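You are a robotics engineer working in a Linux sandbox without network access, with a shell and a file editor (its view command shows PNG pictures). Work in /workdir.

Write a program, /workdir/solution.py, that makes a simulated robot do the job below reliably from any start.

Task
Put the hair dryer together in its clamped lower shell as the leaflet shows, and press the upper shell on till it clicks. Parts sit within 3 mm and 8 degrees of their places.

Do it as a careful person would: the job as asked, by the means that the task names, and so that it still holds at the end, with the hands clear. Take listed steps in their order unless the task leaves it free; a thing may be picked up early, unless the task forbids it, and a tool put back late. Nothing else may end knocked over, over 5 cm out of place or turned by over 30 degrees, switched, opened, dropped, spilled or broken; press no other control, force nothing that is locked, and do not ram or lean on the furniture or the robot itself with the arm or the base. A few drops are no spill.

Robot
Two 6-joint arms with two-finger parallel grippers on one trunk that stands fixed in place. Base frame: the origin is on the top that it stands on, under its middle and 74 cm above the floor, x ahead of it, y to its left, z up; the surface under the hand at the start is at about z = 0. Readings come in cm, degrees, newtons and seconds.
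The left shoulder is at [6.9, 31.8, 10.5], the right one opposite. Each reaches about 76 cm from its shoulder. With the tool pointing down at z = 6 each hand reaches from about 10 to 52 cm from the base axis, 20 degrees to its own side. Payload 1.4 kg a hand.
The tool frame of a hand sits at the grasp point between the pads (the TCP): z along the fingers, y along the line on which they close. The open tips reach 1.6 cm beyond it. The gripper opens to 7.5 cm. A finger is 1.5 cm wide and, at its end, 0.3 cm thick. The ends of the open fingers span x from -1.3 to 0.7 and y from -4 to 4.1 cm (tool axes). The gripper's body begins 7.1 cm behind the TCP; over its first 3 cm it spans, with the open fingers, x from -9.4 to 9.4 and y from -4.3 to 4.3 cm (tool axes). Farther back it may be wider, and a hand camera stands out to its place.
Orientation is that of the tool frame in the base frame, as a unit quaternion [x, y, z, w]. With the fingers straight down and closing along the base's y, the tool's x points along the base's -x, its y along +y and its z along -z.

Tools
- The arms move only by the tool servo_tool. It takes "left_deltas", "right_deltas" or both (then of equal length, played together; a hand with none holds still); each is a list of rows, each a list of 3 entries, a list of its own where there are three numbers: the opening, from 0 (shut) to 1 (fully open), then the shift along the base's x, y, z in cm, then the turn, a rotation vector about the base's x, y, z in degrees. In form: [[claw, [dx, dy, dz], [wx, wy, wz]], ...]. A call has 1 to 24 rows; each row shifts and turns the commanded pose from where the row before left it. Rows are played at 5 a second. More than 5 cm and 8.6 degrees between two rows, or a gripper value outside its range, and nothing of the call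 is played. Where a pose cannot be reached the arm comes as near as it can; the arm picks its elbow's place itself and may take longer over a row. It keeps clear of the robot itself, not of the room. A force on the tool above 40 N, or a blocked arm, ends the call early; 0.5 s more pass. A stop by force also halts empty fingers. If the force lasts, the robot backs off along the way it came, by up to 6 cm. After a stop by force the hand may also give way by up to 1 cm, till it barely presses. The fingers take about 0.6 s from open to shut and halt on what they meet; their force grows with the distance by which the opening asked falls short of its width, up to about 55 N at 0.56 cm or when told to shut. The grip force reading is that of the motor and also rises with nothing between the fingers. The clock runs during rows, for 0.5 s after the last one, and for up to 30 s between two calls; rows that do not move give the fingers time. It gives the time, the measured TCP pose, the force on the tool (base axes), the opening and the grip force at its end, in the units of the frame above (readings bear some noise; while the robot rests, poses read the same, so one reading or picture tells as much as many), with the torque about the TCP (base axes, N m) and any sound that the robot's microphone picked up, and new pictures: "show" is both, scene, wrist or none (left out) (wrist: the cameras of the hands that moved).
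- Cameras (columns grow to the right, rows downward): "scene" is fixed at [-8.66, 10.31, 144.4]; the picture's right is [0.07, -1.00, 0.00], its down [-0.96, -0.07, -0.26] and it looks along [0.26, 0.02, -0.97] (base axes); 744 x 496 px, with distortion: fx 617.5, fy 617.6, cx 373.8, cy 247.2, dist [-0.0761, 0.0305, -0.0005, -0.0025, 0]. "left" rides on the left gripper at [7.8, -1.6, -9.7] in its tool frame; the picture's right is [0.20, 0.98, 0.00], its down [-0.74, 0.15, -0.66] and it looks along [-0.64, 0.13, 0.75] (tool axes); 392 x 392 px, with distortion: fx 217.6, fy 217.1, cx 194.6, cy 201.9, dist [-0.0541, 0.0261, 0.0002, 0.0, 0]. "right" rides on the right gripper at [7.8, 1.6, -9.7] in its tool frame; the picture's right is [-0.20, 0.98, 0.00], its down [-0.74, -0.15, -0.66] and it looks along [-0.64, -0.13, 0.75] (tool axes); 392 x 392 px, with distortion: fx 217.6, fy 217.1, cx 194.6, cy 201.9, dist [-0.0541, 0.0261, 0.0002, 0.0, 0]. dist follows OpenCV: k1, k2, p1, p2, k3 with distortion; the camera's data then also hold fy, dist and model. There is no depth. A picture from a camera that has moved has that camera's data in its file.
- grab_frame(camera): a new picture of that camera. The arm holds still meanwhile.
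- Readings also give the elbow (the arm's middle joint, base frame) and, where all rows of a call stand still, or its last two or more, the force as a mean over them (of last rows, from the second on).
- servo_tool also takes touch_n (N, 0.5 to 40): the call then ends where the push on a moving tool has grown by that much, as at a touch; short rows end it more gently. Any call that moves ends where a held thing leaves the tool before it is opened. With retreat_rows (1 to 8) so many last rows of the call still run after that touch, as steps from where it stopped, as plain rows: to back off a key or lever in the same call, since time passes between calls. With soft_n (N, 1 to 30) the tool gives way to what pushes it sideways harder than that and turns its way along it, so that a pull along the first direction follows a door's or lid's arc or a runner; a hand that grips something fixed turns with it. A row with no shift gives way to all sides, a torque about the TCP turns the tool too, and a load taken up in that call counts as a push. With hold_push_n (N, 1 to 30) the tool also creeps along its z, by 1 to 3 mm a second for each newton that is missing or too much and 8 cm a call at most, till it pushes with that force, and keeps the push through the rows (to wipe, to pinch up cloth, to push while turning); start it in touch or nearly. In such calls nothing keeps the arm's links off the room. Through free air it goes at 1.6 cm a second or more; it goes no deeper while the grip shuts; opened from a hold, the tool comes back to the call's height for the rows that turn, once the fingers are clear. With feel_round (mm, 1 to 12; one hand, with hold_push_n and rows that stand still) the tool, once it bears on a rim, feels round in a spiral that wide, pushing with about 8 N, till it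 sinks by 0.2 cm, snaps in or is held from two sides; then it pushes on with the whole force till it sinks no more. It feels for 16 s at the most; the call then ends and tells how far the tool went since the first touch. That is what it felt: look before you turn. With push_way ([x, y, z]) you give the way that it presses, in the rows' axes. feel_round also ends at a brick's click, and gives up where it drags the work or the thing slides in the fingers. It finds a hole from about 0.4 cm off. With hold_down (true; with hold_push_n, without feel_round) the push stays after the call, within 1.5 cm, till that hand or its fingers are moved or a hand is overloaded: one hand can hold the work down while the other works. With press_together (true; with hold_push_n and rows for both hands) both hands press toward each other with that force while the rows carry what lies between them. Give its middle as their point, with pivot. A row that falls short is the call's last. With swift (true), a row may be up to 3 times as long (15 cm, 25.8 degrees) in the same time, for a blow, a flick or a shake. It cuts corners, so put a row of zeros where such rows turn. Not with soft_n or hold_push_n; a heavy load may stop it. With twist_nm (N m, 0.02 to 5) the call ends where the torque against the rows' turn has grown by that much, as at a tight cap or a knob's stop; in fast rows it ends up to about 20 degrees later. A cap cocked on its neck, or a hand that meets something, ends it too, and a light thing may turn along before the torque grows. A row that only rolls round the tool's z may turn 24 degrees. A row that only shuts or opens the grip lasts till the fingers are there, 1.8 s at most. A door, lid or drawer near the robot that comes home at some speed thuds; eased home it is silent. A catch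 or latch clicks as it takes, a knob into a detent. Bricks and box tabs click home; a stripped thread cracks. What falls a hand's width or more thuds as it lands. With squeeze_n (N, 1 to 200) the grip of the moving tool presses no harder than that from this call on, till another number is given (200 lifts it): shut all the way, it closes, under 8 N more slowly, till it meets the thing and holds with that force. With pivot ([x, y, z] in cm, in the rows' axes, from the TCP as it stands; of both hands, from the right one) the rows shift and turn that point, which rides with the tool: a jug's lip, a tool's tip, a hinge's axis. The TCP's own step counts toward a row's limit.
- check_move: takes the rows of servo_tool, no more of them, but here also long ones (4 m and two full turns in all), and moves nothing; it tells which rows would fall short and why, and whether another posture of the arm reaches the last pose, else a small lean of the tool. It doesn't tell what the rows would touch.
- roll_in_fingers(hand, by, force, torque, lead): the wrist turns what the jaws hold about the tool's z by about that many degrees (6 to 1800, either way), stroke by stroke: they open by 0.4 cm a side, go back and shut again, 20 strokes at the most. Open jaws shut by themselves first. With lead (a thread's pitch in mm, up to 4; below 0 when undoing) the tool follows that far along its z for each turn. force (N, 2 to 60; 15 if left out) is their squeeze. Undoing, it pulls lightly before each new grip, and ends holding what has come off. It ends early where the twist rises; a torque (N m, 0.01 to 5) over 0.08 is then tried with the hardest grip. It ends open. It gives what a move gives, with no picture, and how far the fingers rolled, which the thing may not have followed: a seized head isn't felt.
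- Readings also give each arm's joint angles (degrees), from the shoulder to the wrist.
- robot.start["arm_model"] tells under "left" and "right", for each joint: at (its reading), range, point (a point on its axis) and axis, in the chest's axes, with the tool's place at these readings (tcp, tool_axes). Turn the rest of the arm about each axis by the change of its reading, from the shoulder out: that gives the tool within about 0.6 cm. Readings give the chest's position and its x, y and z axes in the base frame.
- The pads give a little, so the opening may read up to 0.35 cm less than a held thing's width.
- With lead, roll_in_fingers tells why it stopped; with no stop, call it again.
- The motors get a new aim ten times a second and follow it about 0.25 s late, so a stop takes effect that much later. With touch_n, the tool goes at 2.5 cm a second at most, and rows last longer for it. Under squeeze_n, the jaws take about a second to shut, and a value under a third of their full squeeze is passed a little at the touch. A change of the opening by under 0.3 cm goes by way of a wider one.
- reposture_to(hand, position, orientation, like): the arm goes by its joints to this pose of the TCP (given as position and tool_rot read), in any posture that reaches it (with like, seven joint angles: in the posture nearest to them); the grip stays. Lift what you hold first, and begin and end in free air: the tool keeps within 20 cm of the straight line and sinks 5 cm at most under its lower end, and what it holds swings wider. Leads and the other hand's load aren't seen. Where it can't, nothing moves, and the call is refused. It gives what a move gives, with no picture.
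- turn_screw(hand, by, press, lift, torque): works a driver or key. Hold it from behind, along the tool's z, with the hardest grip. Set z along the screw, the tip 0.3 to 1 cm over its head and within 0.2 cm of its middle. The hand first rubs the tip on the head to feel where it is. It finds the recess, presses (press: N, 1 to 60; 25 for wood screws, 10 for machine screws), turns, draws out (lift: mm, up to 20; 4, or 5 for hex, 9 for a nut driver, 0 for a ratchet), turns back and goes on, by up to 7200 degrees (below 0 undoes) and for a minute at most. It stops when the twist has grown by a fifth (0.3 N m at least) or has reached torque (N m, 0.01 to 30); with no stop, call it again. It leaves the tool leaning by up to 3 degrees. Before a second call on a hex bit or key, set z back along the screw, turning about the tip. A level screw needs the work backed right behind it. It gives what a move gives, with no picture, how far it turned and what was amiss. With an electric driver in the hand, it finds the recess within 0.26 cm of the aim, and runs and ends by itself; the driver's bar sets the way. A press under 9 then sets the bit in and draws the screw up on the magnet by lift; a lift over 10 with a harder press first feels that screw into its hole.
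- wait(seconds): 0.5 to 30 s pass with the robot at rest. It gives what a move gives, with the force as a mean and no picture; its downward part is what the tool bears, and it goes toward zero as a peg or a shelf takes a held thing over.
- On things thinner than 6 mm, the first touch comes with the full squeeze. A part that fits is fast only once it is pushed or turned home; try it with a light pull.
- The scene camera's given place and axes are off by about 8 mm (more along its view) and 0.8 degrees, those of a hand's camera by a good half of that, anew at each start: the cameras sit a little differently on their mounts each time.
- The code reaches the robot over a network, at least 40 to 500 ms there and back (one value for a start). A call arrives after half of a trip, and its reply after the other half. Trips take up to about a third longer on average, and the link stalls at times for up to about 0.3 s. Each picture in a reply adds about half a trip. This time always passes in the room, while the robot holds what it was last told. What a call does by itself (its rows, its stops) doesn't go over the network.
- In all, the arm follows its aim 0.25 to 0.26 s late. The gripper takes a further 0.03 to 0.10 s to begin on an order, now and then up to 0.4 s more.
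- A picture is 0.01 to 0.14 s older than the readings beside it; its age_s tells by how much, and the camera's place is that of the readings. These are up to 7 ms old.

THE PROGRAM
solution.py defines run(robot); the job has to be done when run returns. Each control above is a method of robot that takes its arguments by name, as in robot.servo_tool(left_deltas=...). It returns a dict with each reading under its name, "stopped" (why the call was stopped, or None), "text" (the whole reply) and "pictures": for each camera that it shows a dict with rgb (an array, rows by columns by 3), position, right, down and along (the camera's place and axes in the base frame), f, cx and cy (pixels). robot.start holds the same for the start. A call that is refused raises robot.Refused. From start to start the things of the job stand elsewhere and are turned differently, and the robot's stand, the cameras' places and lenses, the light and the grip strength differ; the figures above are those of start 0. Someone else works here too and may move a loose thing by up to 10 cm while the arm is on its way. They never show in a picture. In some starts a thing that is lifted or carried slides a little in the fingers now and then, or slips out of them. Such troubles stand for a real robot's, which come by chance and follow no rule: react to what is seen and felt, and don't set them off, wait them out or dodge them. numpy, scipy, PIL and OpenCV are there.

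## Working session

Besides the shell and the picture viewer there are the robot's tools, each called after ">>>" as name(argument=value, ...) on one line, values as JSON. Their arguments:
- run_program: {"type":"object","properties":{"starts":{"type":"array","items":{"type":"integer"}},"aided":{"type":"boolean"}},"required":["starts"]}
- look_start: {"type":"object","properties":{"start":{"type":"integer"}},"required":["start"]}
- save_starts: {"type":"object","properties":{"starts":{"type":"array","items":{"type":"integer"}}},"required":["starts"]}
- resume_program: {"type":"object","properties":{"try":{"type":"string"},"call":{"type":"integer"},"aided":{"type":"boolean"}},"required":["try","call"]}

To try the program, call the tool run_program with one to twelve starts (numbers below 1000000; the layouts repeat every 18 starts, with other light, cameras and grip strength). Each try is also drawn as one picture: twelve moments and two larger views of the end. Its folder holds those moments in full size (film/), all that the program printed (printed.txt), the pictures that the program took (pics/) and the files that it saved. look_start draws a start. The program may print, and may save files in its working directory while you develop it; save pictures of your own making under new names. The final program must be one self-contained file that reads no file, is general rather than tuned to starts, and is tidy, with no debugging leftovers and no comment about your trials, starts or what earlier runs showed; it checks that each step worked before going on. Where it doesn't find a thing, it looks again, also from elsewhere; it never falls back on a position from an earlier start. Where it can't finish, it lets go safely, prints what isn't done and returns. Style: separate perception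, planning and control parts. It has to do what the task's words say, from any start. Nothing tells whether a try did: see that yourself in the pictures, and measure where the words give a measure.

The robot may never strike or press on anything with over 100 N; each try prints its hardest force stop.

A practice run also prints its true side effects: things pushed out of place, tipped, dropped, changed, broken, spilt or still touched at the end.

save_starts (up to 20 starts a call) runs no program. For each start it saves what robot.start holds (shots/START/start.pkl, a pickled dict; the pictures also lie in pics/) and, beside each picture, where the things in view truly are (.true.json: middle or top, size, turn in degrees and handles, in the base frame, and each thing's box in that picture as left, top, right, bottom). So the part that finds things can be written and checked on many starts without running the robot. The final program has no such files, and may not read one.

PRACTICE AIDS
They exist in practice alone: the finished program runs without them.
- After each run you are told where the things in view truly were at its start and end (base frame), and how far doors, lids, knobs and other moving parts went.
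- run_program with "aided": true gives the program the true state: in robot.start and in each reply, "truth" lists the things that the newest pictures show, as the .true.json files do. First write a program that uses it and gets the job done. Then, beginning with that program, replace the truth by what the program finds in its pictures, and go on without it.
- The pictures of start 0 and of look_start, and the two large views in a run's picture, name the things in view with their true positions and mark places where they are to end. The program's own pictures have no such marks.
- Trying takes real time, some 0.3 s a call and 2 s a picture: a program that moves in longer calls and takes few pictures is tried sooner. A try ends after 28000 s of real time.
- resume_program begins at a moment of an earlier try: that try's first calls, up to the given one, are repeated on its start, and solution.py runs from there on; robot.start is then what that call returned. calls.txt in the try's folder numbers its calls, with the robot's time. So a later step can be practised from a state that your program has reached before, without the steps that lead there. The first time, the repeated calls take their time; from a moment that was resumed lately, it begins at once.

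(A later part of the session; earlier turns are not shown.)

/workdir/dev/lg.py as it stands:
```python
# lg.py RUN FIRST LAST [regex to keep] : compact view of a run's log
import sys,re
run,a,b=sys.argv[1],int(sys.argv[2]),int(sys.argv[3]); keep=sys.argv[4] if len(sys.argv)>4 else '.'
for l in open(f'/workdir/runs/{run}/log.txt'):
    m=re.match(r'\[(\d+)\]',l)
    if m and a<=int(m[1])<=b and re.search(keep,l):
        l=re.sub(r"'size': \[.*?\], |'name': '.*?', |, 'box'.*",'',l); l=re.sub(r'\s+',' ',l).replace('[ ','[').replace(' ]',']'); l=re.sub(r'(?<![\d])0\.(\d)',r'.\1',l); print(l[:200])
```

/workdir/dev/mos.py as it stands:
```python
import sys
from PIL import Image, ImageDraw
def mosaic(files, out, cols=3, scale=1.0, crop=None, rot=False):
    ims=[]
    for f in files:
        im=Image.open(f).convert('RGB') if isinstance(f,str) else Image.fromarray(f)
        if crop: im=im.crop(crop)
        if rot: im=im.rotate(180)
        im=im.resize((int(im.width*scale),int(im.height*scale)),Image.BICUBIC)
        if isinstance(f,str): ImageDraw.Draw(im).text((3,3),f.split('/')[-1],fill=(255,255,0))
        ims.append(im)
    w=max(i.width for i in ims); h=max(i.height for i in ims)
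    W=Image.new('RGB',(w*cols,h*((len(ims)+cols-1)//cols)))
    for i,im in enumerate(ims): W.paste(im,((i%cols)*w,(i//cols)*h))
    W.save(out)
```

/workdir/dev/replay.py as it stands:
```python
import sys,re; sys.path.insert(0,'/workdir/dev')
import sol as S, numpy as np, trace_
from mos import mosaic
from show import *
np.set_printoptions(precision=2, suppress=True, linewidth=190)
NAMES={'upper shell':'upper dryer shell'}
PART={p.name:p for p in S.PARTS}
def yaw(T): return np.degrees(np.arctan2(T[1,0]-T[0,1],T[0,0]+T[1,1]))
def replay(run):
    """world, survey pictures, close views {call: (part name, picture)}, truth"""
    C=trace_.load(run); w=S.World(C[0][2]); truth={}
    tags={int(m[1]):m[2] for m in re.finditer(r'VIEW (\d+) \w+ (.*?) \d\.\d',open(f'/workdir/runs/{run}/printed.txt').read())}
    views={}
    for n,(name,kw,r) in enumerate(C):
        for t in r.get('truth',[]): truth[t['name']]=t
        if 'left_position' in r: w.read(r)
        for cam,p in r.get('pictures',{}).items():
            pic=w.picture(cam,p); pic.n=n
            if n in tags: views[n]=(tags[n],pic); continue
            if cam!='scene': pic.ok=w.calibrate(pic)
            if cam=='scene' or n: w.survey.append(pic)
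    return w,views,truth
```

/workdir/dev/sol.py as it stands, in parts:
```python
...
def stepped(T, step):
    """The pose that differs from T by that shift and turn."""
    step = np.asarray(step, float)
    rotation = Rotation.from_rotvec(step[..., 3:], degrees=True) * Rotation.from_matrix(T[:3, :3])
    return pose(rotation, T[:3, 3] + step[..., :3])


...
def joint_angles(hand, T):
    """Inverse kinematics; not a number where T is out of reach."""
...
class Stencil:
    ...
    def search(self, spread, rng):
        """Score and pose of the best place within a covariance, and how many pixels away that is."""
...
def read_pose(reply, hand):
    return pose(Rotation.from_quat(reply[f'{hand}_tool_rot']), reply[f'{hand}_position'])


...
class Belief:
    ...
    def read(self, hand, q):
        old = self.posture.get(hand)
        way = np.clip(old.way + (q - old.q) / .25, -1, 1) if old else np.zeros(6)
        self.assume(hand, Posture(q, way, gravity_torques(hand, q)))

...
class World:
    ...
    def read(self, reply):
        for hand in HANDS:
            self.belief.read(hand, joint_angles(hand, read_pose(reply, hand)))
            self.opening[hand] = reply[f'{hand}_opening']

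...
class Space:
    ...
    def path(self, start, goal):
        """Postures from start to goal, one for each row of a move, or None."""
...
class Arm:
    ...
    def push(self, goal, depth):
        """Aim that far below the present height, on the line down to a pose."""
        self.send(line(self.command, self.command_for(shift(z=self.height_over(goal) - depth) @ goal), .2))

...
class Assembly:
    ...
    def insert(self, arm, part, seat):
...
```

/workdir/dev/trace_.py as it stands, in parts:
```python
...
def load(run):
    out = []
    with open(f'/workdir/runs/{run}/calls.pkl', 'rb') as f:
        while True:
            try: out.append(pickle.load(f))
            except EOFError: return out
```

```bash
cd /workdir && python dev/ins.py 014 | cut -c1-200; python dev/lg.py 014_start26 0 140 'INSERT|PICK|ROUTE|track.*heater|opening|wriggle|SETB|recog' | head -50
```

```text
heater coil  12 clean 6 end [-0.01 -0.01  0.02] sd [0.08 0.03 0.1 ]
     19L w 0 block None end None ? s now the measured one
     19L w 1 block [0.09 0.03 0.53 0.03] end [-0.09  0.02 -0.3   0.19] True [-0.02 0.02 0.01]
     26L w 9 block [ 0.11 -0.03  1.54  0.13] end [-0.   -0.03  1.6  -0.24] ? ter coil did not go in
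     26L w 9 block [ 0.03 -0.02  1.64 -0.08] end [0.1  0.05 1.44 0.02] ? ter coil did not go in
     26L w 9 block [ 0.08  0.02  1.51 -0.03] end [-0.22  0.08  1.3  -0.26] ? ter coil did not go in
     35L w 6 block [-0.02 -0.    0.56  0.14] end [ 0.04 -0.06  0.16  0.2 ] True [-0.03 0.07 0.17]
fan motor  8 clean 4 end [-0.05 -0.01  0.09] sd [0.02 0.04 0.02]
     19L w 0 block None end None ? s now the measured one
     22L w 1 block [-0.23  0.02  0.86  0.  ] end [-0.1  -0.02  0.07 -0.18] True [-0.06 -0.08 0.23]
     30L w 1 block [-0.14  0.04  0.95  0.03] end [-0.08 -0.03  0.07 -0.12] True [-0.04 -0.11 0.19]
     32L w 1 block [-0.06  0.04  1.51 -0.14] end [-0.08 -0.    0.12 -0.01] True [-0.1 -0.04 0.24]
nozzle grille  6 clean 6 end [ 0.02 -0.01 -0.16] sd [0.03 0.02 0.05]
lint filter  6 clean 6 end [-0.01 -0.   -0.05] sd [0.02 0.02 0.02]
intake grille  5 clean 5 end [ 0.   -0.01  0.01] sd [0.04 0.02 0.08]
cool-air button  5 clean 4 end [ 0.04 -0.02 -0.16] sd [0.06 0.03 0.06]
     34R w 1 block [-0.01  0.05  0.28  0.07] end [ 0.02  0.04 -0.19  0.1 ] True [0.01 0.05 0.02]
heat switch  5 clean 5 end [ 0.01 -0.02 -0.11] sd [0.05 0.03 0.11]
speed switch  4 clean 3 end [ 0.06 -0.03 -0.09] sd [0.04 0.02 0.03]
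     34L w 1 block [ 0.01 -0.04  0.27  0.1 ] end [ 0.08 -0.03  0.06  0.15] True [-0.05 -0.02 0.07]
capacitor  4 clean 4 end [ 0.04  0.   -0.13] sd [0.03 0.02 0.07]
cord sleeve  3 clean 2 end [ 0.03 -0.04 -0.01] sd [0.   0.02 0.01]
     22L w 2 block [-0.01 -0.02  0.9   0.08] end [ 0.11 -0.07 -0.07  0.15] True [-0. -0.07 -0.1 ]
upper shell  3 clean 3 end [0.05 0.01 0.03] sd [0.   0.03 0.04]
[19] recognise upper shell [19, 16, 13, 10, 8, 5, 3] q1.00 at [49.58 -21.9 2.29] y105 err [.58 -.2 .09] y-0 (t0) 3s 
[19] recognise cool-air button [19, 16, 13, 10, 8, 5, 3] q1.06 at [19.49 5.14 1.55] y60 err [.89 .04 -.05] y1 (t0) 1s 
[19] recognise heat switch [19, 16, 13, 10, 8, 5, 3] q.91 at [49.87 8.16 1.54] y17 err [.77 -.24 -.06] y1 (t0) 2s 
[19] recognise speed switch [19, 16, 13, 10, 8, 5, 3] q1.03 at [36.39 3.56 1.54] y56 err [.69 -.24 -.06] y0 (t0) 1s 
[19] recognise capacitor [19, 16, 13, 10, 8, 5, 3] q.90 at [28.12 -33.05 1.05] y42 err [.42 .15 -.05] y-2 (t0) 1s 
[19] recognise cord sleeve [19, 16, 13, 10, 8, 5, 3] q1.01 at [24.62 -14.07 1.2] y-137 err [.82 .23 0.] y-1 (t0) 1s 
[19] recognise fan motor [19, 16, 13, 10, 8, 5, 3] q1.28 at [17.2 24.76 3.6] y66 err [1. .26 0.] y1 (t0) 2s 
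[19] recognise heater coil [19, 16, 13, 10, 8, 5, 3] q.87 at [59.11 52.34 2.6] y-55 err [1.21 -.16 0.] y-1 (t0) 4s 
[22] recognise heater coil [22] q1.00 at [58.88 52.32 2.33] y-54 err [.98 -.18 -.27] y-0 (t0) 1s 
[24] track 24 heater coil q.95 c.67 e.48 n548 d[-.07 -.13 -.08 .26 .24 .43] at [58.68 52.27 2.58] y-53 err [.78 -.23 -.02] y1 (t0) 
[24] recognise heater coil [22, 24] q.94 at [58.68 52.27 2.58] y-53 err [.78 -.23 -.02] y1 (t0) 2s 
[24] ROUTE heater coil left lean30 w5.2 to [20. 65.] > left lean10 w5.4 to [41. 28.] 9.0 
[24] PICK left heater coil t None 
[27] track 27 heater coil q.76 c.50 e.42 n927 d[.15 -.04 .17 .61 .09 -.25] at [58.71 52.29 2.59] y-53 err [.81 -.21 -.01] y1 (t0) 
[34] track 34 heater coil q.81 c.69 e.35 n795 d[.06 .01 .12 .21 -.11 -.13] at [58.71 52.3 2.59] y-54 err [.81 -.2 -.01] y0 (t0) 
[41] opening left .00 -> 5.12 grip 30.9 
[43] track 43 heater coil q.97 c.68 e.50 n751 d[-.05 -.01 .04 -.44 1. -.12] at [58.48 52.32 5.53] y-54 err [.78 -.08 .03] y0 (t1) loc [-.21 .01 -.11 -.14 .98 .22] 
[43] ROUTE heater coil left lean31 w5.2 to [41. 28.] .8 
[43] INSERT left heater coil t None 
[46] track 46 heater coil q.78 c.76 e.29 n768 d[-0. -.01 .01 .03 .1 -.05] at [41.13 27.55 8.48] y0 err [.73 -.05 -.02] y0 (t2) loc [-.22 .01 -.13 -.22 .83 .3] 
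[51] track 51 heater coil q.79 c.81 e.28 n773 d[-0. -0. 0. .04 .05 0.] at [41.2 27.61 7.21] y-0 err [.8 -.09 .01] y-0 (t1) loc [-.22 .01 -.13 -.27 .76 .32] 
[64] wriggle [-.26 -.02 1.23 .43 .74 .01] F [-.9 1.3 -1.5] o 5.12 
[74] wriggle [-.07 .05 1.27 .07 .2 -.42] F [.5 -1.1 2.2] o 5.12 
[81] wriggle [-.14 0. 1.25 .12 -.07 .04] F [-1.9 .5 .6] o 5.12 
[95] track 95 heater coil q.87 c.81 e.34 n742 d[-0. .09 .05 1.88 .05 -.01] at [41.17 27.59 7.34] y-0 err [.77 .09 .04] y-0 (t1) loc [-.3 .02 -.13 -.31 -1.15 .35] 
[104] wriggle [.14 -0. 1.55 -.41 -.78 .51] F [1.4 .1 0.] o 5.12 
[113] wriggle [-.13 .04 1.6 .55 .53 -.59] F [2.9 .1 -1.4] o 5.12 
[123] wriggle [.17 -.41 1.72 -1.37 -.42 .54] F [-1.7 1.5 -.8] o 5.12 
[140] track 140 heater coil q.93 c.82 e.38 n771 d[0. -.01 .04 1.27 .04 -.02] at [41.29 27.63 7.3] y-0 err [.79 .03 .1] y-0 (t2) loc [-.3 .02 -.17 -.35 -2.43 .38] 
```

```bash
cd /workdir && python dev/lg.py 014_start35 20 130 'INSERT|ROUTE|lower|wriggle|IN PL' | grep -v track | cut -c1-90 | head -75
```

```text
[24] ROUTE heater coil left lean10 w5.4 to [41. 27.] .3 
[42] ROUTE heater coil left lean10 w5.4 to [41. 27.] .1 
[42] INSERT left heater coil t None 
[55] lower [.01 .03 1.32 .02 -.4 .17] F [3. .5 .1] o 5.42 
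[56] lower [-.03 .01 1.08 -.19 -.27 .07] F [.3 -.5 -.6] o 5.42 
[57] lower [.02 .03 .94 -.09 -.38 .14] F [1.5 -.5 1.3] o 5.42 
[58] lower [.03 .06 .7 .04 -.37 .13] F [-1.7 -.3 -.7] o 5.42 
[59] lower [-.03 -0. .58 -.2 -.25 .14] F [-2.1 -.3 -.4] o 5.42 
[60] lower [-.02 -0. .56 -.2 -.25 .14] F [-.9 -.5 1.4] o 5.41 
[61] wriggle [.09 .02 .63 -.09 -.12 .16] F [-.2 -.4 .5] o 5.41 
[62] lower [.1 .04 .63 .03 -.13 .17] F [-.7 -.1 -.8] o 5.41 
[63] lower [.09 .03 .63 .02 -.13 .29] F [.4 -.1 -.1] o 5.41 
[64] lower [.09 .02 .62 .04 -.12 .24] F [1.8 1.2 1.5] o 5.41 
[65] lower [.08 .02 .6 .04 -.11 .24] F [1.8 0. 1.7] o 5.41 
[66] lower [.05 .03 .59 .04 -.16 .22] F [2.5 .5 1.3] o 5.41 
[67] lower [-.01 -.01 .54 -.15 -.17 -.07] F [2.6 -.1 2.9] o 5.41 
[68] lower [-.04 .02 .51 -.04 -.14 -.01] F [1.8 -.1 4.] o 5.41 
[69] wriggle [.02 .09 .61 .32 -.32 -.07] F [.4 -.2 -.3] o 5.43 
[70] lower [.09 .03 .82 .11 -.38 -.26] F [-2.4 -.2 -2.2] o 5.43 
[71] lower [.07 -.01 .82 .1 -.38 -.23] F [.8 .6 -.7] o 5.43 
[72] lower [.08 -0. .8 .21 -.27 -.21] F [-.6 .7 -.3] o 5.43 
[73] lower [.08 -0. .8 .21 -.27 -.21] F [-.3 .6 .5] o 5.43 
[74] lower [.04 -.01 .78 .21 -.31 -.2] F [1.6 1. .4] o 5.43 
[75] lower [.05 -.03 .76 .1 -.22 -.29] F [.6 .5 1.4] o 5.43 
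[76] wriggle [.04 -.06 .53 -.01 .15 .51] F [-3.9 -.7 -3.3] o 5.43 
[77] lower [.05 -.09 .55 -.12 .14 .39] F [-2. .6 -1.7] o 5.43 
[78] lower [.02 -.06 .55 -.13 .15 .46] F [.5 -.2 -1.3] o 5.43 
[79] lower [.05 .03 .53 -.24 .16 .53] F [2.6 -1.2 .9] o 5.43 
[80] lower [-.02 0. .49 -.32 .07 .35] F [3.4 -.6 2.7] o 5.43 
[81] lower [-.03 -0. .38 -.32 -.37 .35] F [2.3 .5 3.8] o 5.43 
[104] lower [-.08 .02 1.13 .07 .41 -.07] F [-1.9 .3 -1.1] o 5.4 
[105] lower [-.08 .01 1.12 .07 .42 -.05] F [-2.8 .2 -1.6] o 5.4 
[106] lower [.06 .01 1.12 .08 .06 -.16] F [1.5 .1 -.3] o 5.4 
[107] lower [.02 -.03 .74 -.06 -.06 -0.] F [2.1 -.4 1.9] o 5.4 
[108] lower [-.01 .04 .54 .15 -.06 .11] F [.2 -.2 1.1] o 5.4 
[109] lower [-.01 .04 .52 .15 -.06 .11] F [1.4 -.3 2.9] o 5.4 
[110] lower [0. .01 .47 .06 .04 .02] F [2.3 -.6 5.4] o 5.4 
[111] wriggle [-.02 -0. .52 -0. .02 .36] F [-.4 1.2 .3] o 5.4 
[112] lower [-.04 0. .54 0. .01 .33] F [.5 0. 2.7] o 5.4 
[113] lower [-.03 .02 .52 .11 .02 .45] F [-.3 0. 2.7] o 5.4 
[114] lower [-.02 .02 .47 .1 -.06 -.19] F [.7 -.8 4.5] o 5.4 
[115] wriggle [-.03 -.01 .52 -.05 -.08 -.01] F [-1.2 .7 .5] o 5.4 
[116] lower [-.03 -.01 .52 -.05 -.08 -.01] F [-.9 -.2 1.4] o 5.4 
[117] lower [-.03 -0. .49 -.05 -.07 -.05] F [-.2 -1. 2.5] o 5.4 
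[118] lower [-0. -.01 .49 -.05 0. 0.] F [.8 -1.1 4.1] o 5.4 
[119] wriggle [.02 -.07 .2 -.33 .07 .24] F [-.6 .3 .9] o 5.38 
[120] lower [.03 -.06 .19 -.32 .07 .18] F [.9 -.1 1.5] o 5.38 
[121] lower [.04 -.06 .17 -.32 .07 .18] F [-.9 -.4 3.5] o 5.38 
[122] lower [.04 -.06 .16 -.32 .07 .2] F [1.8 0. 5.5] o 5.38 
[126] IN PLACE? heater coil True [-.03 .07 .17] [.19 .97] truth {'centre': [40.4, 27.6, 5.
[130] ROUTE fan motor left lean10 w4.0 to [41. 19.] .1 
```

```bash
cd /workdir && cat > dev/ip.py <<'EOF'
import sys,re,glob,collections,numpy as np
np.set_printoptions(precision=2,suppress=True,linewidth=200)
D=collections.defaultdict(list)
for f in sorted(sum((glob.glob(f'/workdir/runs/{p}*/log.txt') for p in sys.argv[1:]),[])):
    for l in open(f):
        if m:=re.search(r"IN PLACE\? (.*?) (True|False) \[(.*?)\] \[(.*?)\]",l):
            t=re.search(r"'centre': \[(.*?)\]",l)
            D[m[1]].append(np.r_[np.array(m[3].split(),float),np.array(m[4].split(),float),float(t[1].split(',')[2]) if t else 0])
for k,v in D.items():
    v=np.array(v); print('%-16s'%k,len(v),'med',np.median(v[:,:3],0),'sd',v[:,:3].std(0),'dist',np.percentile(v[:,3],[50,90,100]),'ang',np.percentile(v[:,4],[50,100]),'true z %.2f'%v[:,5].mean())
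EOF
python dev/ip.py 013 014
```

```text
heater coil      22 med [ 0.01 -0.03 -0.01] sd [0.18 0.38 0.48] dist [0.1  0.21 2.51] ang [  1.03 166.45] true z 5.31
fan motor        20 med [-0.04 -0.03  0.14] sd [0.03 0.06 0.07] dist [0.15 0.26 0.31] ang [0.91 2.02] true z 5.11
nozzle grille    18 med [ 0.04  0.11 -0.03] sd [0.05 0.02 0.05] dist [0.14 0.2  0.22] ang [1.42 2.38] true z 5.10
lint filter      19 med [ 0.04 -0.05 -0.01] sd [0.06 0.05 0.11] dist [0.1  0.26 0.29] ang [0.74 2.69] true z 5.15
intake grille    17 med [-0.03 -0.06  0.04] sd [0.04 0.06 0.09] dist [0.09 0.23 0.25] ang [0.6  1.94] true z 5.16
cool-air button  17 med [ 0.01 -0.01 -0.04] sd [0.05 0.04 0.06] dist [0.07 0.15 0.19] ang [0.71 1.25] true z 5.50
heat switch      17 med [-0.04 -0.02  0.01] sd [0.06 0.03 0.12] dist [0.1  0.21 0.24] ang [0.61 1.16] true z 5.50
speed switch     16 med [ 0.01 -0.01 -0.04] sd [0.06 0.06 0.07] dist [0.07 0.18 0.28] ang [0.57 1.35] true z 5.50
capacitor        16 med [ 0.04  0.   -0.08] sd [0.05 0.05 0.07] dist [0.1  0.22 0.24] ang [0.64 1.34] true z 5.00
cord sleeve      15 med [ 0.02 -0.03 -0.05] sd [0.06 0.14 0.11] dist [0.12 0.2  0.59] ang [1.22 1.61] true z 5.23
upper shell      7 med [ 0.03 -0.02  0.01] sd [0.02 0.02 0.05] dist [0.05 0.1  0.11] ang [0.33 0.75] true z 7.26
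```

```bash
cd /workdir && python dev/lg.py 014_start30 195 215 'ROUTE|recog|FIND|track.*(rack|grille)|IN PL' | cut -c1-160 | head -14; python dev/lg.py 014_start35 165 182 'ROUTE|recog|FIND|track.*(rack|grille)|IN PL' | cut -c1-160| head -14;  python dev/lg.py 014_start30 0 215 'ROUTE.*(grille|filter)'; python dev/lg.py 014_start35 0 20 'recog'
```

```text
[197] track 197 rack q1.09 c.83 e.96 n43 d[-.03 -.01 -.05 -.09 .06 .07] 
[197] IN PLACE? lint filter True [-.05 -.05 .1] [.12 2.56] truth {'centre': [40.5, 16.2, 5.1], 'yaw': -90.0, 'tilt': 3, 'foot_top_z': [1.5, 8.8]} 
[197] ROUTE intake grille NONE 
[199] FIND intake grille t 328.3 
[201] track 201 rack q1.16 c.97 e.94 n619 d[.05 .03 .07 .14 -.08 -.2] 
[201] recognise intake grille [201] q1.12 at [32.92 49.33 4.] y0 err [.42 .33 -.1] y0 (t0) 1s 
[203] track 203 rack q1.14 c.94 e.93 n626 d[-.21 .1 .03 .1 .23 .1] 
[203] track 201 intake grille q1.03 c.95 e.75 n75 d[.03 .12 .15 .01 .15 .1] at [32.82 49.15 4.2] y-0 err [.32 .15 .1] y-0 (t0) 
[203] recognise intake grille [201, 203] q1.15 at [32.82 49.15 4.2] y-0 err [.32 .15 .1] y-0 (t0) 2s 
[203] ROUTE intake grille NONE 
[205] FIND intake grille t 342.7 
[207] track 207 rack q1.15 c.98 e.92 n407 d[-.04 .31 .05 .37 .03 .15] 
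[207] recognise intake grille [207] q1.11 at [32.98 49.26 4.11] y0 err [.48 .26 .01] y0 (t0) 2s 
[209] track 209 rack q1.12 c.94 e.90 n373 d[-.05 .23 .11 .34 -.04 .1] 
[165] track 165 rack q1.16 c.94 e.96 n171 d[-.01 -.01 -.05 -.06 .05 .02] 
[165] IN PLACE? fan motor True [-.07 -0. .21] [.22 .73] truth {'centre': [40.5, 20.1, 5.2], 'yaw': -90.0, 'tilt': 0, 'foot_top_z': [1.5, 8.8]} 
[165] ROUTE nozzle grille NONE 
[167] FIND nozzle grille t 277.6 
[169] track 169 rack q1.09 c.95 e.84 n590 d[-.04 -.02 .05 -0. .02 .05] 
[169] recognise nozzle grille [169] q.98 at [32.3 39.02 2.87] y0 err [.8 .02 -.13] y0 (t0) 1s 
[171] track 171 rack q1.16 c.96 e.95 n649 d[-.13 .07 .03 .1 .05 .08] 
[171] track 171 nozzle grille q.88 c.70 e.75 n45 d[-.06 -.11 .08 -.15 -.27 -.07] at [32.18 39.05 2.95] y0 err [.68 .05 -.05] y0 (t0) 
[171] recognise nozzle grille [169, 171] q.98 at [32.18 39.05 2.95] y0 err [.68 .05 -.05] y0 (t0) 2s 
[171] ROUTE nozzle grille NONE 
[173] FIND nozzle grille t 292.7 
[175] track 175 rack q1.16 c.96 e.95 n510 d[.02 .13 .06 .21 -.09 .03] 
[175] recognise nozzle grille [175] q.90 at [32.21 39.04 2.87] y1 err [.71 .04 -.13] y1 (t0) 1s 
[177] track 177 rack q1.11 c.94 e.88 n625 d[.09 .2 .1 .31 -.24 .02] 
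[119] ROUTE nozzle grille left lean10 w.4 to [41. 31.] .3 
[131] ROUTE nozzle grille left lean10 w.4 to [41. 31.] .1 
[159] ROUTE lint filter left lean10 w.4 to [41. 16.] .3 
[174] ROUTE lint filter left lean10 w.4 to [41. 16.] .1 
[197] ROUTE intake grille NONE 
[203] ROUTE intake grille NONE 
[209] ROUTE intake grille NONE 
[19] recognise upper shell [19, 17, 14, 11, 8, 6, 3] q1.01 at [57.65 -24.5 2.02] y56 err [.45 -.1 .12] y0 (t0) 3s 
[19] recognise cool-air button [19, 17, 14, 11, 8, 6, 3] q.99 at [19.05 11.7 1.55] y35 err [.95 .4 -.05] y-1 (t0) 1s 
[19] recognise heat switch [19, 17, 14, 11, 8, 6, 3] q.99 at [36. 8.51 1.55] y33 err [1. .41 -.05] y-0 (t0) 1s 
[19] recognise speed switch [19, 17, 14, 11, 8, 6, 3] q1.00 at [16.19 4.05 1.55] y34 err [.59 .25 -.05] y0 (t0) 1s 
[19] recognise capacitor [19, 17, 14, 11, 8, 6, 3] q.90 at [14.41 14.59 1.05] y46 err [.61 .29 -.05] y0 (t0) 2s 
[19] recognise cord sleeve [19, 17, 14, 11, 8, 6, 3] q.97 at [23.22 -21.7 1.19] y-123 err [.22 -.7 -.01] y-1 (t0) 1s 
[19] recognise fan motor [19, 17, 14, 11, 8, 6, 3] q1.14 at [28.03 27.25 4.2] y-18 err [.73 -.05 -0.] y-1 (t0) 2s 
[19] recognise heater coil [19, 17, 14, 11, 8, 6, 3] q.87 at [47.74 5.23 2.6] y-39 err [.74 -.07 -0.] y-0 (t0) 13s 
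```

```bash
cd /workdir && python dev/lg.py 014_start32 405 440 '.' | cut -c1-170 | head -40
```

```text
[405] line_up [.03 -.04 2.1 -.12 -.21 .14] F [-.9 .5 1.8] o 2.12 
[406] line_up [-.02 -.04 2.02 -.12 -.21 .16] F [-.2 -.8 0.] o 2.12 
[407] line_up [.07 -.07 1.82 -.12 -.22 .16] F [-1. .7 .8] o 2.12 
[408] line_up [.01 -.09 1.62 -.13 -.22 .11] F [.8 -.4 .7] o 2.12 
[409] line_up [-.14 -.03 1.33 .09 .01 .05] F [-2.6 1. .4] o 2.12 
[410] track 410 lower shell q.99 c.85 e.77 n711 d[.02 -.01 .01 -.04 -.01 -0.] 
[410] track 410 heat switch q.77 c.87 e.47 n88 d[-.03 -0. .03 -.03 -.11 -.01] at [32.83 19.07 6.91] y179 err [.53 -.33 -.09] y-1 (t0) loc [.08 .02 -.14 -.11 -.2 .08] 
[411] line_up [-.19 -.01 1.25 .11 .13 .09] F [-3.7 1. -.8] o 2.12 
[412] line_up [.08 -.08 .96 -.01 -.1 .13] F [-.2 0. 1.9] o 2.12 
[413] line_up [-.03 -.03 .82 .09 .01 .06] F [.2 -.4 1.1] o 2.12 
[414] lower [-.02 -.01 .56 -.02 -.1 .04] F [1.6 -1.2 1.8] o 2.12 
[415] lower [.07 -.04 .3 -.04 -.33 .06] F [-.5 -.6 .9] o 2.12 
[416] lower [.09 -.04 -.08 -.04 -.33 .04] F [.6 -.3 .6] o 2.12 
[417] lower [.07 -.07 -.18 -.14 -.11 .04] F [.8 -.2 4.5] o 2.12 
[418] lower [.07 -.06 -.19 -.15 -.33 .05] F [2.4 -1.5 6.6] o 2.12 
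[419] lower [.07 -.07 -.21 -.26 -.33 .04] F [3.7 -1.3 9.1] o 2.12 
[421] opening left 2.70 -> 2.41 grip .0 
[423] track 423 lower shell q.96 c.88 e.70 n712 d[-.07 .05 .08 -.02 .06 .03] 
[423] track 423 heat switch q.87 c.85 e.59 n79 d[-.01 .07 .04 -.21 -.6 .19] at [33.09 19.08 5.39] y179 err [.49 -.32 -.11] y-1 (t0) 
[423] IN PLACE? heat switch True [.09 -.01 -.17] [.19 .98] truth {'centre': [32.6, 19.4, 5.5], 'yaw': 90.0, 'tilt': 0, 'foot_top_z': [4.0, 7.1]} 
[423] FIND speed switch t None 
[424] SETBACK stopped in row 8 (left hand): the force on the tool passed its limit at 40 N (the readings are from after the stop); the commanded pose is now the measured 
[424] RECOVER t 740.4 
[426] FIND speed switch t 750.0 
[427] SETBACK stopped in row 7 (left hand): the force on the tool passed its limit at 40 N (the readings are from after the stop); the commanded pose is now the measured 
[427] RECOVER t 752.7 
[429] FIND speed switch t 756.2 
[431] recognise speed switch [431] q1.06 at [47.64 -1.75 1.54] y87 err [.14 -.75 -.06] y-1 (t0) 1s 
[432] SETBACK the left hand fell short 
[432] RECOVER t 765.4 
[434] FIND speed switch t 768.6 
[434] SETBACK the left hand cannot reach there 
[434] RECOVER t 768.6 
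[436] FIND speed switch t 772.1 
[436] SETBACK the left hand cannot reach there 
[436] RECOVER t 772.1 
[438] FIND speed switch t 775.4 
[438] SETBACK the left hand cannot reach there 
[438] RECOVER t 775.4 
```

```bash
cd /workdir && cat > tmp/f1.py <<'EOF'
import sys; sys.path.insert(0,'dev')
from replay import *
C=trace_.load('014_start32')
for n in [423,424,425,427,428,430,432,433]:
    name,kw,r=C[n]
    if 'left_position' in r: print(n,name,{k:len(v) for k,v in kw.items() if 'delt' in k},r['left_position'],r['left_force'],r['left_joint angles'],r['left_elbow'],'R',r['right_position'])
for n in (424,427,432):
    name,kw,r=C[n]; prev=[c[2] for c in C[:n] if 'left_position' in c[2]][-1]; T=S.read_pose(prev,'left'); print(n, r['text'][:300])
    for row in kw['left_deltas'][:12]:
        T=S.stepped(T,np.r_[row[1],row[2]]); print('   ',T[:3,3],S.joint_angles('left',T))
EOF
python tmp/f1.py; rm -f tmp/a.png; python dev/tv.py 014_start32 423 432
```

```text
424 servo_tool {'left_deltas': 16} [33.0, 19.42, 6.7] [4.4, -2.6, 3.1] [19.2, 23.1, 0.0, 92.2, 74.2, 90.8, 18.0] [17.81, 25.79, 34.79] R [32.79, -29.13, 37.05]
425 servo_tool {'left_deltas': 3} [32.91, 19.41, 6.73] [0.5, -0.2, 0.1] [19.2, 23.2, 0.0, 92.2, 74.4, 90.8, 18.1] [17.81, 25.79, 34.79] R [32.79, -29.12, 37.06]
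427 servo_tool {'left_deltas': 17} [33.19, 19.57, 6.97] [1.8, -0.5, 1.8] [19.1, 29.2, 0.0, 85.0, 81.6, 91.3, 17.6] [20.17, 25.15, 33.54] R [32.79, -29.13, 37.05]
428 servo_tool {'left_deltas': 3} [33.28, 21.45, 7.51] [3.9, 4.6, 2.8] [17.9, 28.6, 0.0, 85.1, 83.0, 95.3, 17.0] [20.04, 25.56, 33.93] R [32.79, -29.1, 37.05]
430 servo_tool {'left_deltas': 14} [44.43, -0.53, 11.79] [-3.4, 3.3, -1.4] [40.0, 39.0, 0.0, 54.5, 62.9, 92.9, -6.4] [20.28, 18.25, 31.06] R [32.79, -29.1, 37.05]
432 servo_tool {'left_deltas': 14} [50.39, -0.43, 13.06] [-2.5, 2.1, -0.3] [41.3, 58.9, 0.0, 18.0, 86.3, 97.1, -84.0] [24.54, 13.7, 24.2] R [32.79, -29.1, 37.05]
433 servo_tool {'left_deltas': 3} [50.38, -0.44, 13.07] [-0.9, 1.2, -0.4] [41.3, 58.9, 0.0, 18.0, 86.3, 97.1, -84.0] [24.54, 13.7, 24.2] R [32.79, -29.1, 37.05]
424 t: 740.4
left_position: [33.0, 19.42, 6.7]
left_tool_rot: [0.01, 0.996, 0.033, -0.076]
left_force: [4.4, -2.6, 3.1]
left_torque: [0.31, 0.12, -0.1]
left_opening: 2.46
left_grasp_force: 0.1
left_joint angles: [19.2, 23.1, 0.0, 92.2, 74.2, 90.8, 18.0]
left_elbow: [17.81, 25.79, 34.79]
right_position: 
    [32.67 19.44  4.78] [-19.31  18.9   11.12 -25.37   0.93  18.67]
    [32.67 19.39  6.28] [-19.4   17.99   8.78 -22.24   0.93  18.77]
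    [32.66 19.35  7.76] [-19.48  17.28   6.26 -19.1    0.94  18.85]
    [32.66 19.32  8.53] [-19.54  16.97   4.9  -17.5    0.95  18.92]
    [34.67 17.46  8.76] [-20.14  17.8    2.44 -20.81  -1.42  19.8 ]
    [36.64 15.57  9.19] [-20.73  18.65   0.   -24.16  -3.79  20.67]
    [38.56 13.65  9.8 ] [-21.32  19.51  -2.4  -27.53  -6.16  21.53]
    [40.38 11.73 10.61] [-21.9   20.37  -4.78 -30.92  -8.54  22.38]
    [42.11  9.81 11.6 ] [-22.48  21.24  -7.14 -34.33 -10.91  23.22]
    [43.7   7.9  12.77] [-23.06  22.1   -9.47 -37.75 -13.29  24.05]
    [45.16  6.01 14.1 ] [-23.64  22.97 -11.77 -41.17 -15.67  24.87]
    [45.69  5.44 12.17] [-23.62  26.84 -13.38 -41.18 -16.87  24.85]
427 t: 752.7
left_position: [33.19, 19.57, 6.97]
left_tool_rot: [0.015, 0.99, 0.054, -0.126]
left_force: [1.8, -0.5, 1.8]
left_torque: [0.11, 0.01, -0.03]
left_opening: 2.49
left_grasp_force: 0.7
left_joint angles: [19.1, 29.2, 0.0, 85.0, 81.6, 91.3, 17.6]
left_elbow: [20.17, 25.15, 33.54]
right_positio
    [32.8  19.18  8.06] [-19.66  22.75  -0.28 -12.51   0.8   18.58]
    [32.8  19.18  9.46] [-19.66  22.37  -2.95  -9.46   0.8   18.58]
    [32.81 19.18 10.86] [-19.66  22.16  -5.84  -6.36   0.8   18.58]
    [32.82 19.18 11.56] [-19.66  22.12  -7.38  -4.78   0.8   18.58]
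    [34.61 16.98 11.59] [-20.38  23.45 -10.42  -7.65  -2.66  19.48]
    [36.36 14.75 11.83] [-21.11  24.78 -13.46 -10.52  -6.13  20.37]
    [38.02 12.49 12.28] [-21.83  26.11 -16.5  -13.39  -9.59  21.27]
    [39.59 10.23 12.93] [-22.56  27.45 -19.55 -16.25 -13.06  22.17]
    [41.03  7.98 13.78] [-23.29  28.78 -22.59 -19.12 -16.52  23.06]
    [42.32  5.75 14.81] [-24.02  30.11 -25.63 -21.97 -19.99  23.96]
    [43.44  3.58 16.01] [-24.75  31.45 -28.67 -24.83 -23.46  24.85]
    [44.39  1.48 17.36] [-25.48  32.79 -31.71 -27.67 -26.93  25.74]
432 t: 765.4
left_position: [50.39, -0.43, 13.06]
left_tool_rot: [0.873, 0.461, 0.11, 0.114]
left_force: [-2.5, 2.1, -0.3]
left_torque: [-0.07, 0.01, -0.01]
left_opening: 7.44
left_grasp_force: 0.1
left_joint angles: [41.3, 58.9, 0.0, 18.0, 86.3, 97.1, -84.0]
left_elbow: [24.54, 13.7, 24.2]
left hand ou
    [44.96 -0.38 12.08] [-39.79  39.53 -36.91 -26.6    2.02 -13.18]
    [45.41 -0.04 12.49] [-39.88  40.19 -38.83 -25.02   2.39 -20.31]
    [45.88  0.25 12.93] [-39.99  40.88 -40.81 -23.42   2.78 -27.43]
    [46.37  0.48 13.4 ] [-40.09  41.59 -42.83 -21.8    3.2  -34.54]
    [46.86  0.65 13.88] [-40.21  42.33 -44.91 -20.15   3.63 -41.64]
    [47.36  0.77 14.38] [-40.33  43.1  -47.04 -18.48   4.09 -48.73]
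    [47.84  0.82 14.9 ] [-40.46  43.9  -49.23 -16.79   4.56 -55.82]
    [48.31  0.8  15.42] [-40.6   44.73 -51.48 -15.07   5.06 -62.9 ]
    [48.75  0.73 15.95] [-40.74  45.59 -53.81 -13.33   5.57 -69.97]
    [49.17  0.59 16.48] [-40.89  46.5  -56.22 -11.55   6.09 -77.03]
    [49.54  0.4  17.  ] [-41.04  47.47 -58.74  -9.72   6.63 -84.09]
    [50.15  0.03 14.36] [-41.05  53.58 -64.5   -7.15   7.06 -84.08]
```

View /workdir/runs/014_start32/film.png

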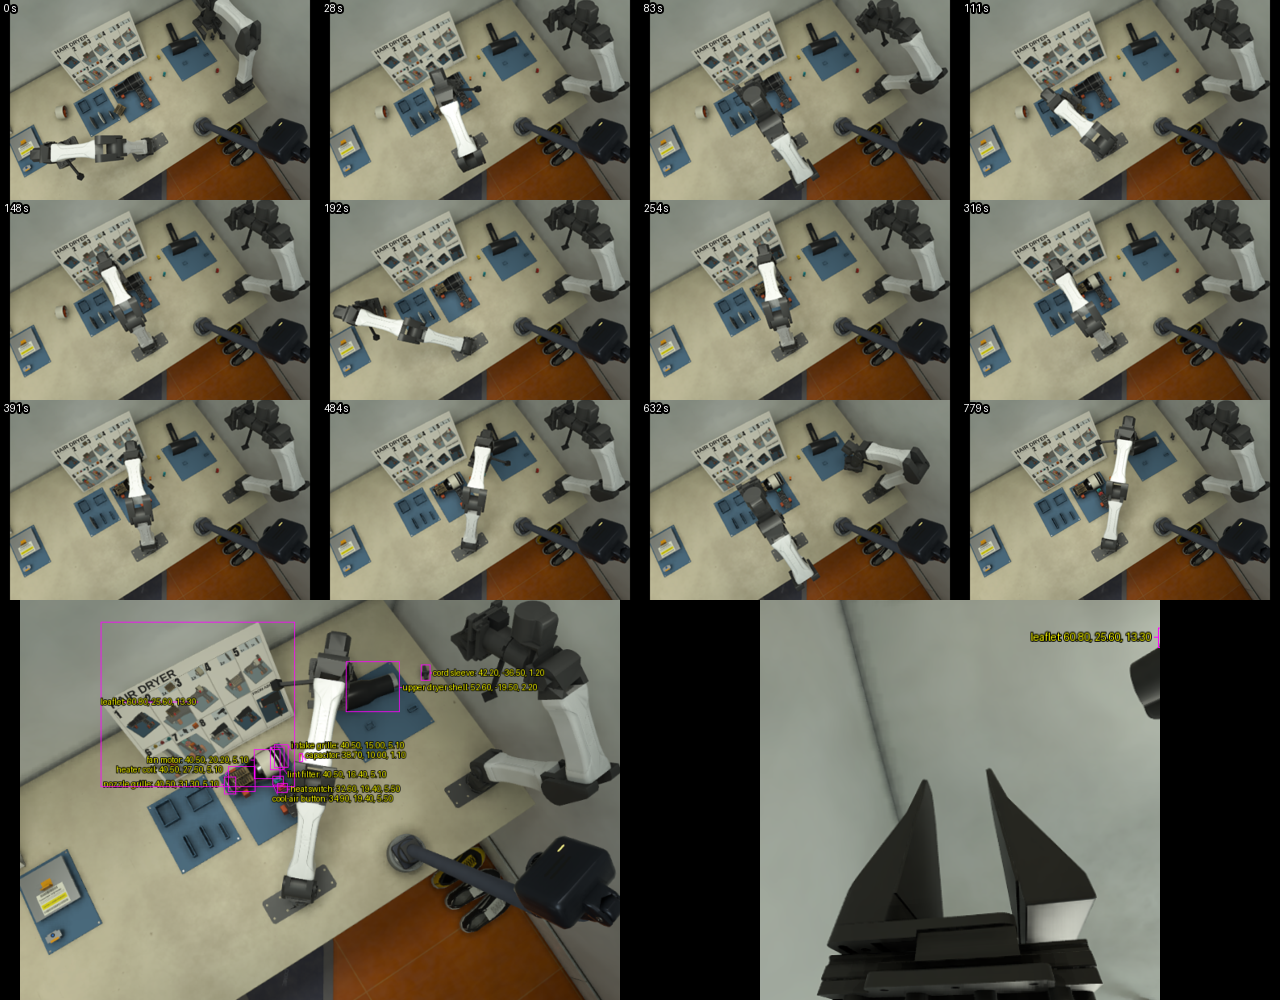

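```bash
cd /workdir && cat > tmp/f1.py <<'EOF'
import sys; sys.path.insert(0,'dev')
from replay import *
C=trace_.load('014_start32')
for n in range(417,426):
    name,kw,r=C[n]
    if 'left_position' in r: print(n,name,r['t'],np.sum([row[1] for row in kw['left_deltas']],0),len(kw['left_deltas']),r['left_position'],r['left_force'],r['left_torque'],r['left_opening'],S.joint_angles('left',S.read_pose(r,'left')), r['text'].splitlines()[-1][:100])
print(C[432][2]['text'][-420:])
EOF
python tmp/f1.py
```

```text
417 servo_tool 729.0 [-0.05  0.03 -0.3 ] 1 [32.89, 19.5, 6.42] [0.8, -0.2, 4.5] [0.05, -0.05, 0.02] 2.12 [-18.98  14.88  11.74 -25.78   0.69  18.3 ] chest axes: [[1.0, 0.0, 0.0001], [0.0, 1.0, 0.0], [-0.0001, 0.0, 1.0]]
418 servo_tool 730.2 [-0.04  0.04 -0.3 ] 1 [32.89, 19.51, 6.41] [2.4, -1.5, 6.6] [0.06, 0.02, 0.04] 2.12 [-19.    14.68  11.98 -26.03   0.76  18.32] chest axes: [[1.0, 0.0, 0.0001], [0.0, 1.0, 0.0], [-0.0001, 0.0, 1.0]]
419 servo_tool 731.5 [-0.04  0.03 -0.3 ] 1 [32.89, 19.5, 6.39] [3.7, -1.3, 9.1] [0.13, 0.0, 0.05] 2.12 [-18.96  14.66  12.04 -26.12   0.65  18.28] chest axes: [[1.0, 0.0, 0.0001], [0.0, 1.0, 0.0001], [-0.0001, -0.0001, 1.0]]
420 servo_tool 732.6 [ 0.08 -0.07  0.77] 1 [32.86, 19.51, 6.43] [-0.5, -0.7, 4.0] [0.05, -0.05, 0.02] 2.12 [-19.    14.71  11.91 -25.89   0.72  18.32] chest axes: [[1.0, 0.0, 0.0], [0.0, 1.0, 0.0], [0.0, 0.0, 1.0]]
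421 servo_tool 734.1 [0. 0. 0.] 2 [32.88, 19.55, 6.43] [1.1, -1.7, 4.3] [0.3, -0.01, -0.06] 2.41 [-18.89  14.59  12.04 -26.05   0.65  18.2 ] chest axes: [[1.0, 0.0, 0.0], [0.0, 1.0, 0.0], [0.0, 0.0, 1.0]]
422 servo_tool 736.6 [0.01 0.04 3.54] 8 [32.81, 19.63, 6.64] [-6.9, 0.5, -20.3] [0.08, -0.1, -0.04] 2.44 [-18.87  16.23   9.85 -23.4    0.79  18.2 ] chest axes: [[1.0, 0.0, -0.0002], [0.0, 1.0, -0.0001], [0.0002, 0.0001, 1.0]]
424 servo_tool 740.4 [ 13.32 -14.72   1.46] 16 [33.0, 19.42, 6.7] [4.4, -2.6, 3.1] [0.31, 0.12, -0.1] 2.46 [-19.16  23.08   2.24 -15.85   0.81  18.08] stopped in row 8 (left hand): the force on the tool passed its limit at 40 N (the readings are from 
425 servo_tool 747.9 [0. 0. 0.] 3 [32.91, 19.41, 6.73] [0.5, -0.2, 0.1] [-0.13, 0.02, 0.03] 2.46 [-19.24  23.13   2.19 -15.59   0.83  18.16] stops so far: 1, the hardest at 40 N
39, 0.021, 0.544]
right_force: [-0.6, -0.4, -0.8]
right_torque: [0.04, -0.02, 0.02]
right_opening: 3.4
right_grasp_force: 0.0
right_joint angles: [1.2, -30.5, 0.0, 89.9, 54.6, 89.5, 2.7]
right_elbow: [-5.49, -30.47, 33.41]
left joints allow a turn about the tool's z of: [30.0, 0.0]
chest position: [-0.02, 0.01, 10.51]
chest axes: [[1.0, 0.0, 0.0], [0.0, 1.0, 0.0], [0.0, 0.0, 1.0]]
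stops so far: 2, the hardest at 40 N
```

View /workdir/tmp/a.png

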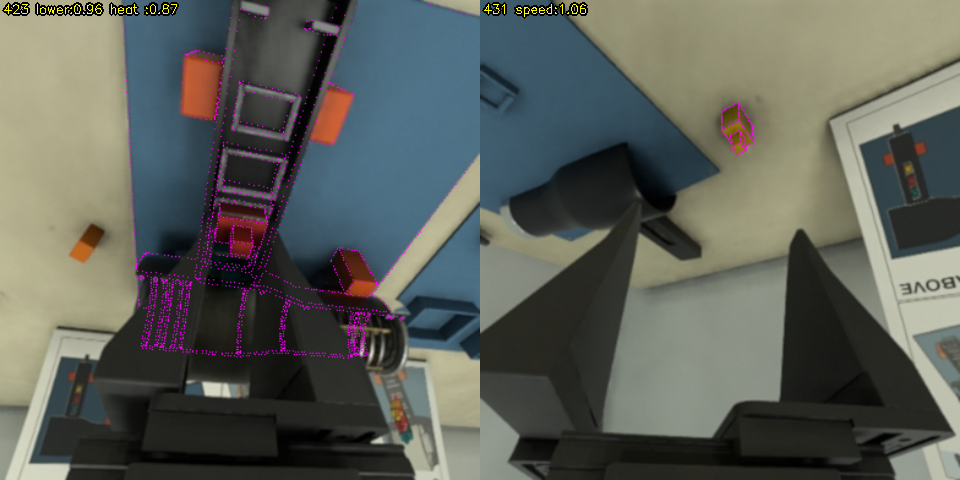

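```bash
cd /workdir && cat > tmp/f2.py <<'EOF'
import sys,re,glob
for f in sorted(glob.glob('runs/01[34]*/log.txt')):
    L=open(f).read().splitlines(); out=[]
    for i,l in enumerate(L):
        if m:=re.search(r'ROUTE (.*?) (left|right) lean(\d+) w(\S+)',l): r=m
        if m:=re.search(r'loc \[(.*?)\]',l): loc=m[1].split()
        if m:=re.search(r'(lower|push.*) \[(.*?)\]',l): h=m[2].split()[2]
        if (m:=re.search(r'opening \w+ (\S+) -> (\S+)',l)) and 1.5<float(m[1])<3 and float(m[2])<float(m[1])-.09:
            out.append('%s lean%s %s>%s loc%s h%s'%(r[1][:4],r[3],m[1],m[2],loc[2],h))
    print(f[5:16],out)
EOF
python tmp/f2.py; python dev/lg.py 014_start32 330 405 'ROUTE|PICK|track.*heat s|opening' | cut -c1-190; grep -h "opening" runs/014_start22/log.txt | grep -v "0.00 ->" | head -12
```

```text
013_start0/ ['cool lean1 2.70>2.44 loc-0.19 h3.8', 'spee lean2 2.70>2.51 loc-0.04 h8.3']
013_start10 ['capa lean1 2.30>2.13 loc-0.11 h7.4']
013_start14 []
013_start2/ ['cool lean1 2.70>2.46 loc-0.19 h7.5', 'heat lean1 2.70>2.41 loc-0.33 h7.8', 'spee lean2 2.70>2.41 loc-0.21 h9.2']
013_start4/ ['cool lean1 2.70>2.49 loc-0.22 h6.8', 'heat lean0 2.70>2.35 loc-0.49 h7.7', 'spee lean2 2.70>2.47 loc-0.17 h9.4']
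013_start7/ ['cool lean1 2.70>2.48 loc-0.11 h5.2', 'heat lean1 2.70>2.41 loc-0.06 h8.4', 'spee lean8 2.70>2.46 loc0.04 h7.8']
014_start19 []
014_start22 ['cool lean9 2.70>2.35 loc-0.16 h-0.24', 'heat lean0 2.70>2.42 loc-0.33 h-0.12', 'spee lean2 2.70>2.46 loc-0.15 h-0.09']
014_start26 []
014_start30 []
014_start31 ['cool lean1 2.70>2.43 loc-0.12 h-0.19', 'heat lean0 2.70>2.48 loc-0.01 h-0.15', 'spee lean1 2.70>2.46 loc-0.09 h-0.13', 'cord lean18 2.70>2.51 loc0.16 h-0.01']
014_start32 ['cool lean9 2.70>2.35 loc-0.19 h-0.15', 'heat lean0 2.70>2.41 loc-0.14 h-0.21']
014_start33 []
014_start34 ['cool lean10 2.70>2.48 loc-0.13 h-0.19', 'heat lean1 2.70>2.41 loc-0.42 h0.1', 'spee lean2 2.70>2.4 loc-0.32 h0.06']
014_start35 []
014_start41 ['cool lean1 2.70>2.44 loc-0.17 h-0.08', 'heat lean1 2.70>2.45 loc-0.13 h-0.18', 'spee lean1 2.70>2.44 loc-0.18 h-0.05']
[341] opening left 2.70 -> 2.35 grip .0 
[348] track 348 heat switch q.94 c.80 e.75 n62 d[.13 -.29 -.16 -1.01 .43 -.01] at [22.32 -26.69 1.32] y49 err [-.18 -.69 -.28] y-1 (t0) 
[348] ROUTE heat switch right lean0 w2.2 to [25. -5.] > left lean0 w2.2 to [33. 19.] 2.4 
[348] PICK right heat switch t None 
[352] track 352 heat switch q.89 c.84 e.64 n82 d[-.03 .09 .06 -.05 .15 -.47] at [22.2 -26.65 1.33] y49 err [-.3 -.65 -.27] y-1 (t0) 
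[355] track 355 heat switch q.85 c.83 e.59 n93 d[-.01 .15 .11 .04 -.29 .2] at [22.22 -26.5 1.41] y49 err [-.28 -.5 -.19] y-1 (t0) 
[359] opening right .00 -> 2.08 grip 33.9 
[361] track 361 heat switch q.73 c.73 e.49 n85 d[-.01 -.03 .03 -1. .7 .04] at [22. -26.55 4.48] y50 err [-.2 -.45 -.02] y-0 (t1) loc [-0. -.01 -.11 .11 1.07 -.02] 
[361] ROUTE heat switch right lean1 w2.2 to [25. 0.] > left lean0 w2.2 to [33. 19.] 2.4 
[364] track 364 heat switch q.70 c.72 e.45 n85 d[0. -0. -0. -.05 -.02 0.] at [24.88 -.04 5.63] y30 err [-.02 -.34 .03] y-1 (t1) loc [-0. -.01 -.1 .17 1.08 -.02] 
[379] opening right 3.40 -> 3.4 grip .0 
[381] track 381 heat switch q.84 c.80 e.59 n88 d[-.07 -.03 -.06 .17 .25 -.79] at [25.06 .02 1.64] y29 err [-.04 -.28 .04] y-2 (t0) 
[381] ROUTE heat switch left lean0 w2.2 to [33. 19.] .3 
[382] PICK left heat switch t 672.8 
[388] track 388 heat switch q.99 c.84 e.78 n82 d[-.01 -.31 0. -.67 .65 .47] at [24.94 -.2 1.61] y30 err [-.16 -.5 .01] y-1 (t0) 
[392] track 392 heat switch q.96 c.85 e.72 n94 d[-.04 -.1 0. -.27 .19 .34] at [24.89 -.24 1.6] y30 err [-.21 -.54 -0.] y-1 (t0) 
[396] opening left .00 -> 2.12 grip 34.0 
[398] track 398 heat switch q.79 c.82 e.51 n86 d[.02 -.03 .01 -.31 .1 -.02] at [24.74 .1 3.96] y30 err [-.16 -.6 .16] y-1 (t1) loc [.02 .02 -.08 -.22 -.06 .02] 
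[398] ROUTE heat switch left lean0 w2.2 to [33. 19.] .1 
[401] track 401 heat switch q.81 c.87 e.51 n87 d[-.03 -0. .03 -.09 -.02 -.04] at [32.75 19.08 9.17] y179 err [.55 -.32 -.13] y-0 (t1) loc [.05 .02 -.11 -.13 -.08 .06] 
[67] opening left 5.90 -> 5.96 grip 0.1
[105] opening left 5.20 -> 5.18 grip 0.0
[160] opening left 4.50 -> 4.45 grip 0.1
[196] opening left 0.90 -> 0.85 grip 0.0
[236] opening left 0.90 -> 0.82 grip 0.1
[275] opening left 0.90 -> 0.83 grip 0.1
[317] opening right 2.60 -> 2.63 grip 0.1
[352] opening left 3.40 -> 3.43 grip 0.0
[394] opening left 2.70 -> 2.35 grip 0.0
[433] opening left 3.40 -> 3.42 grip 0.0
[479] opening left 2.70 -> 2.42 grip 0.2
[519] opening right 3.40 -> 3.4 grip 0.1
```

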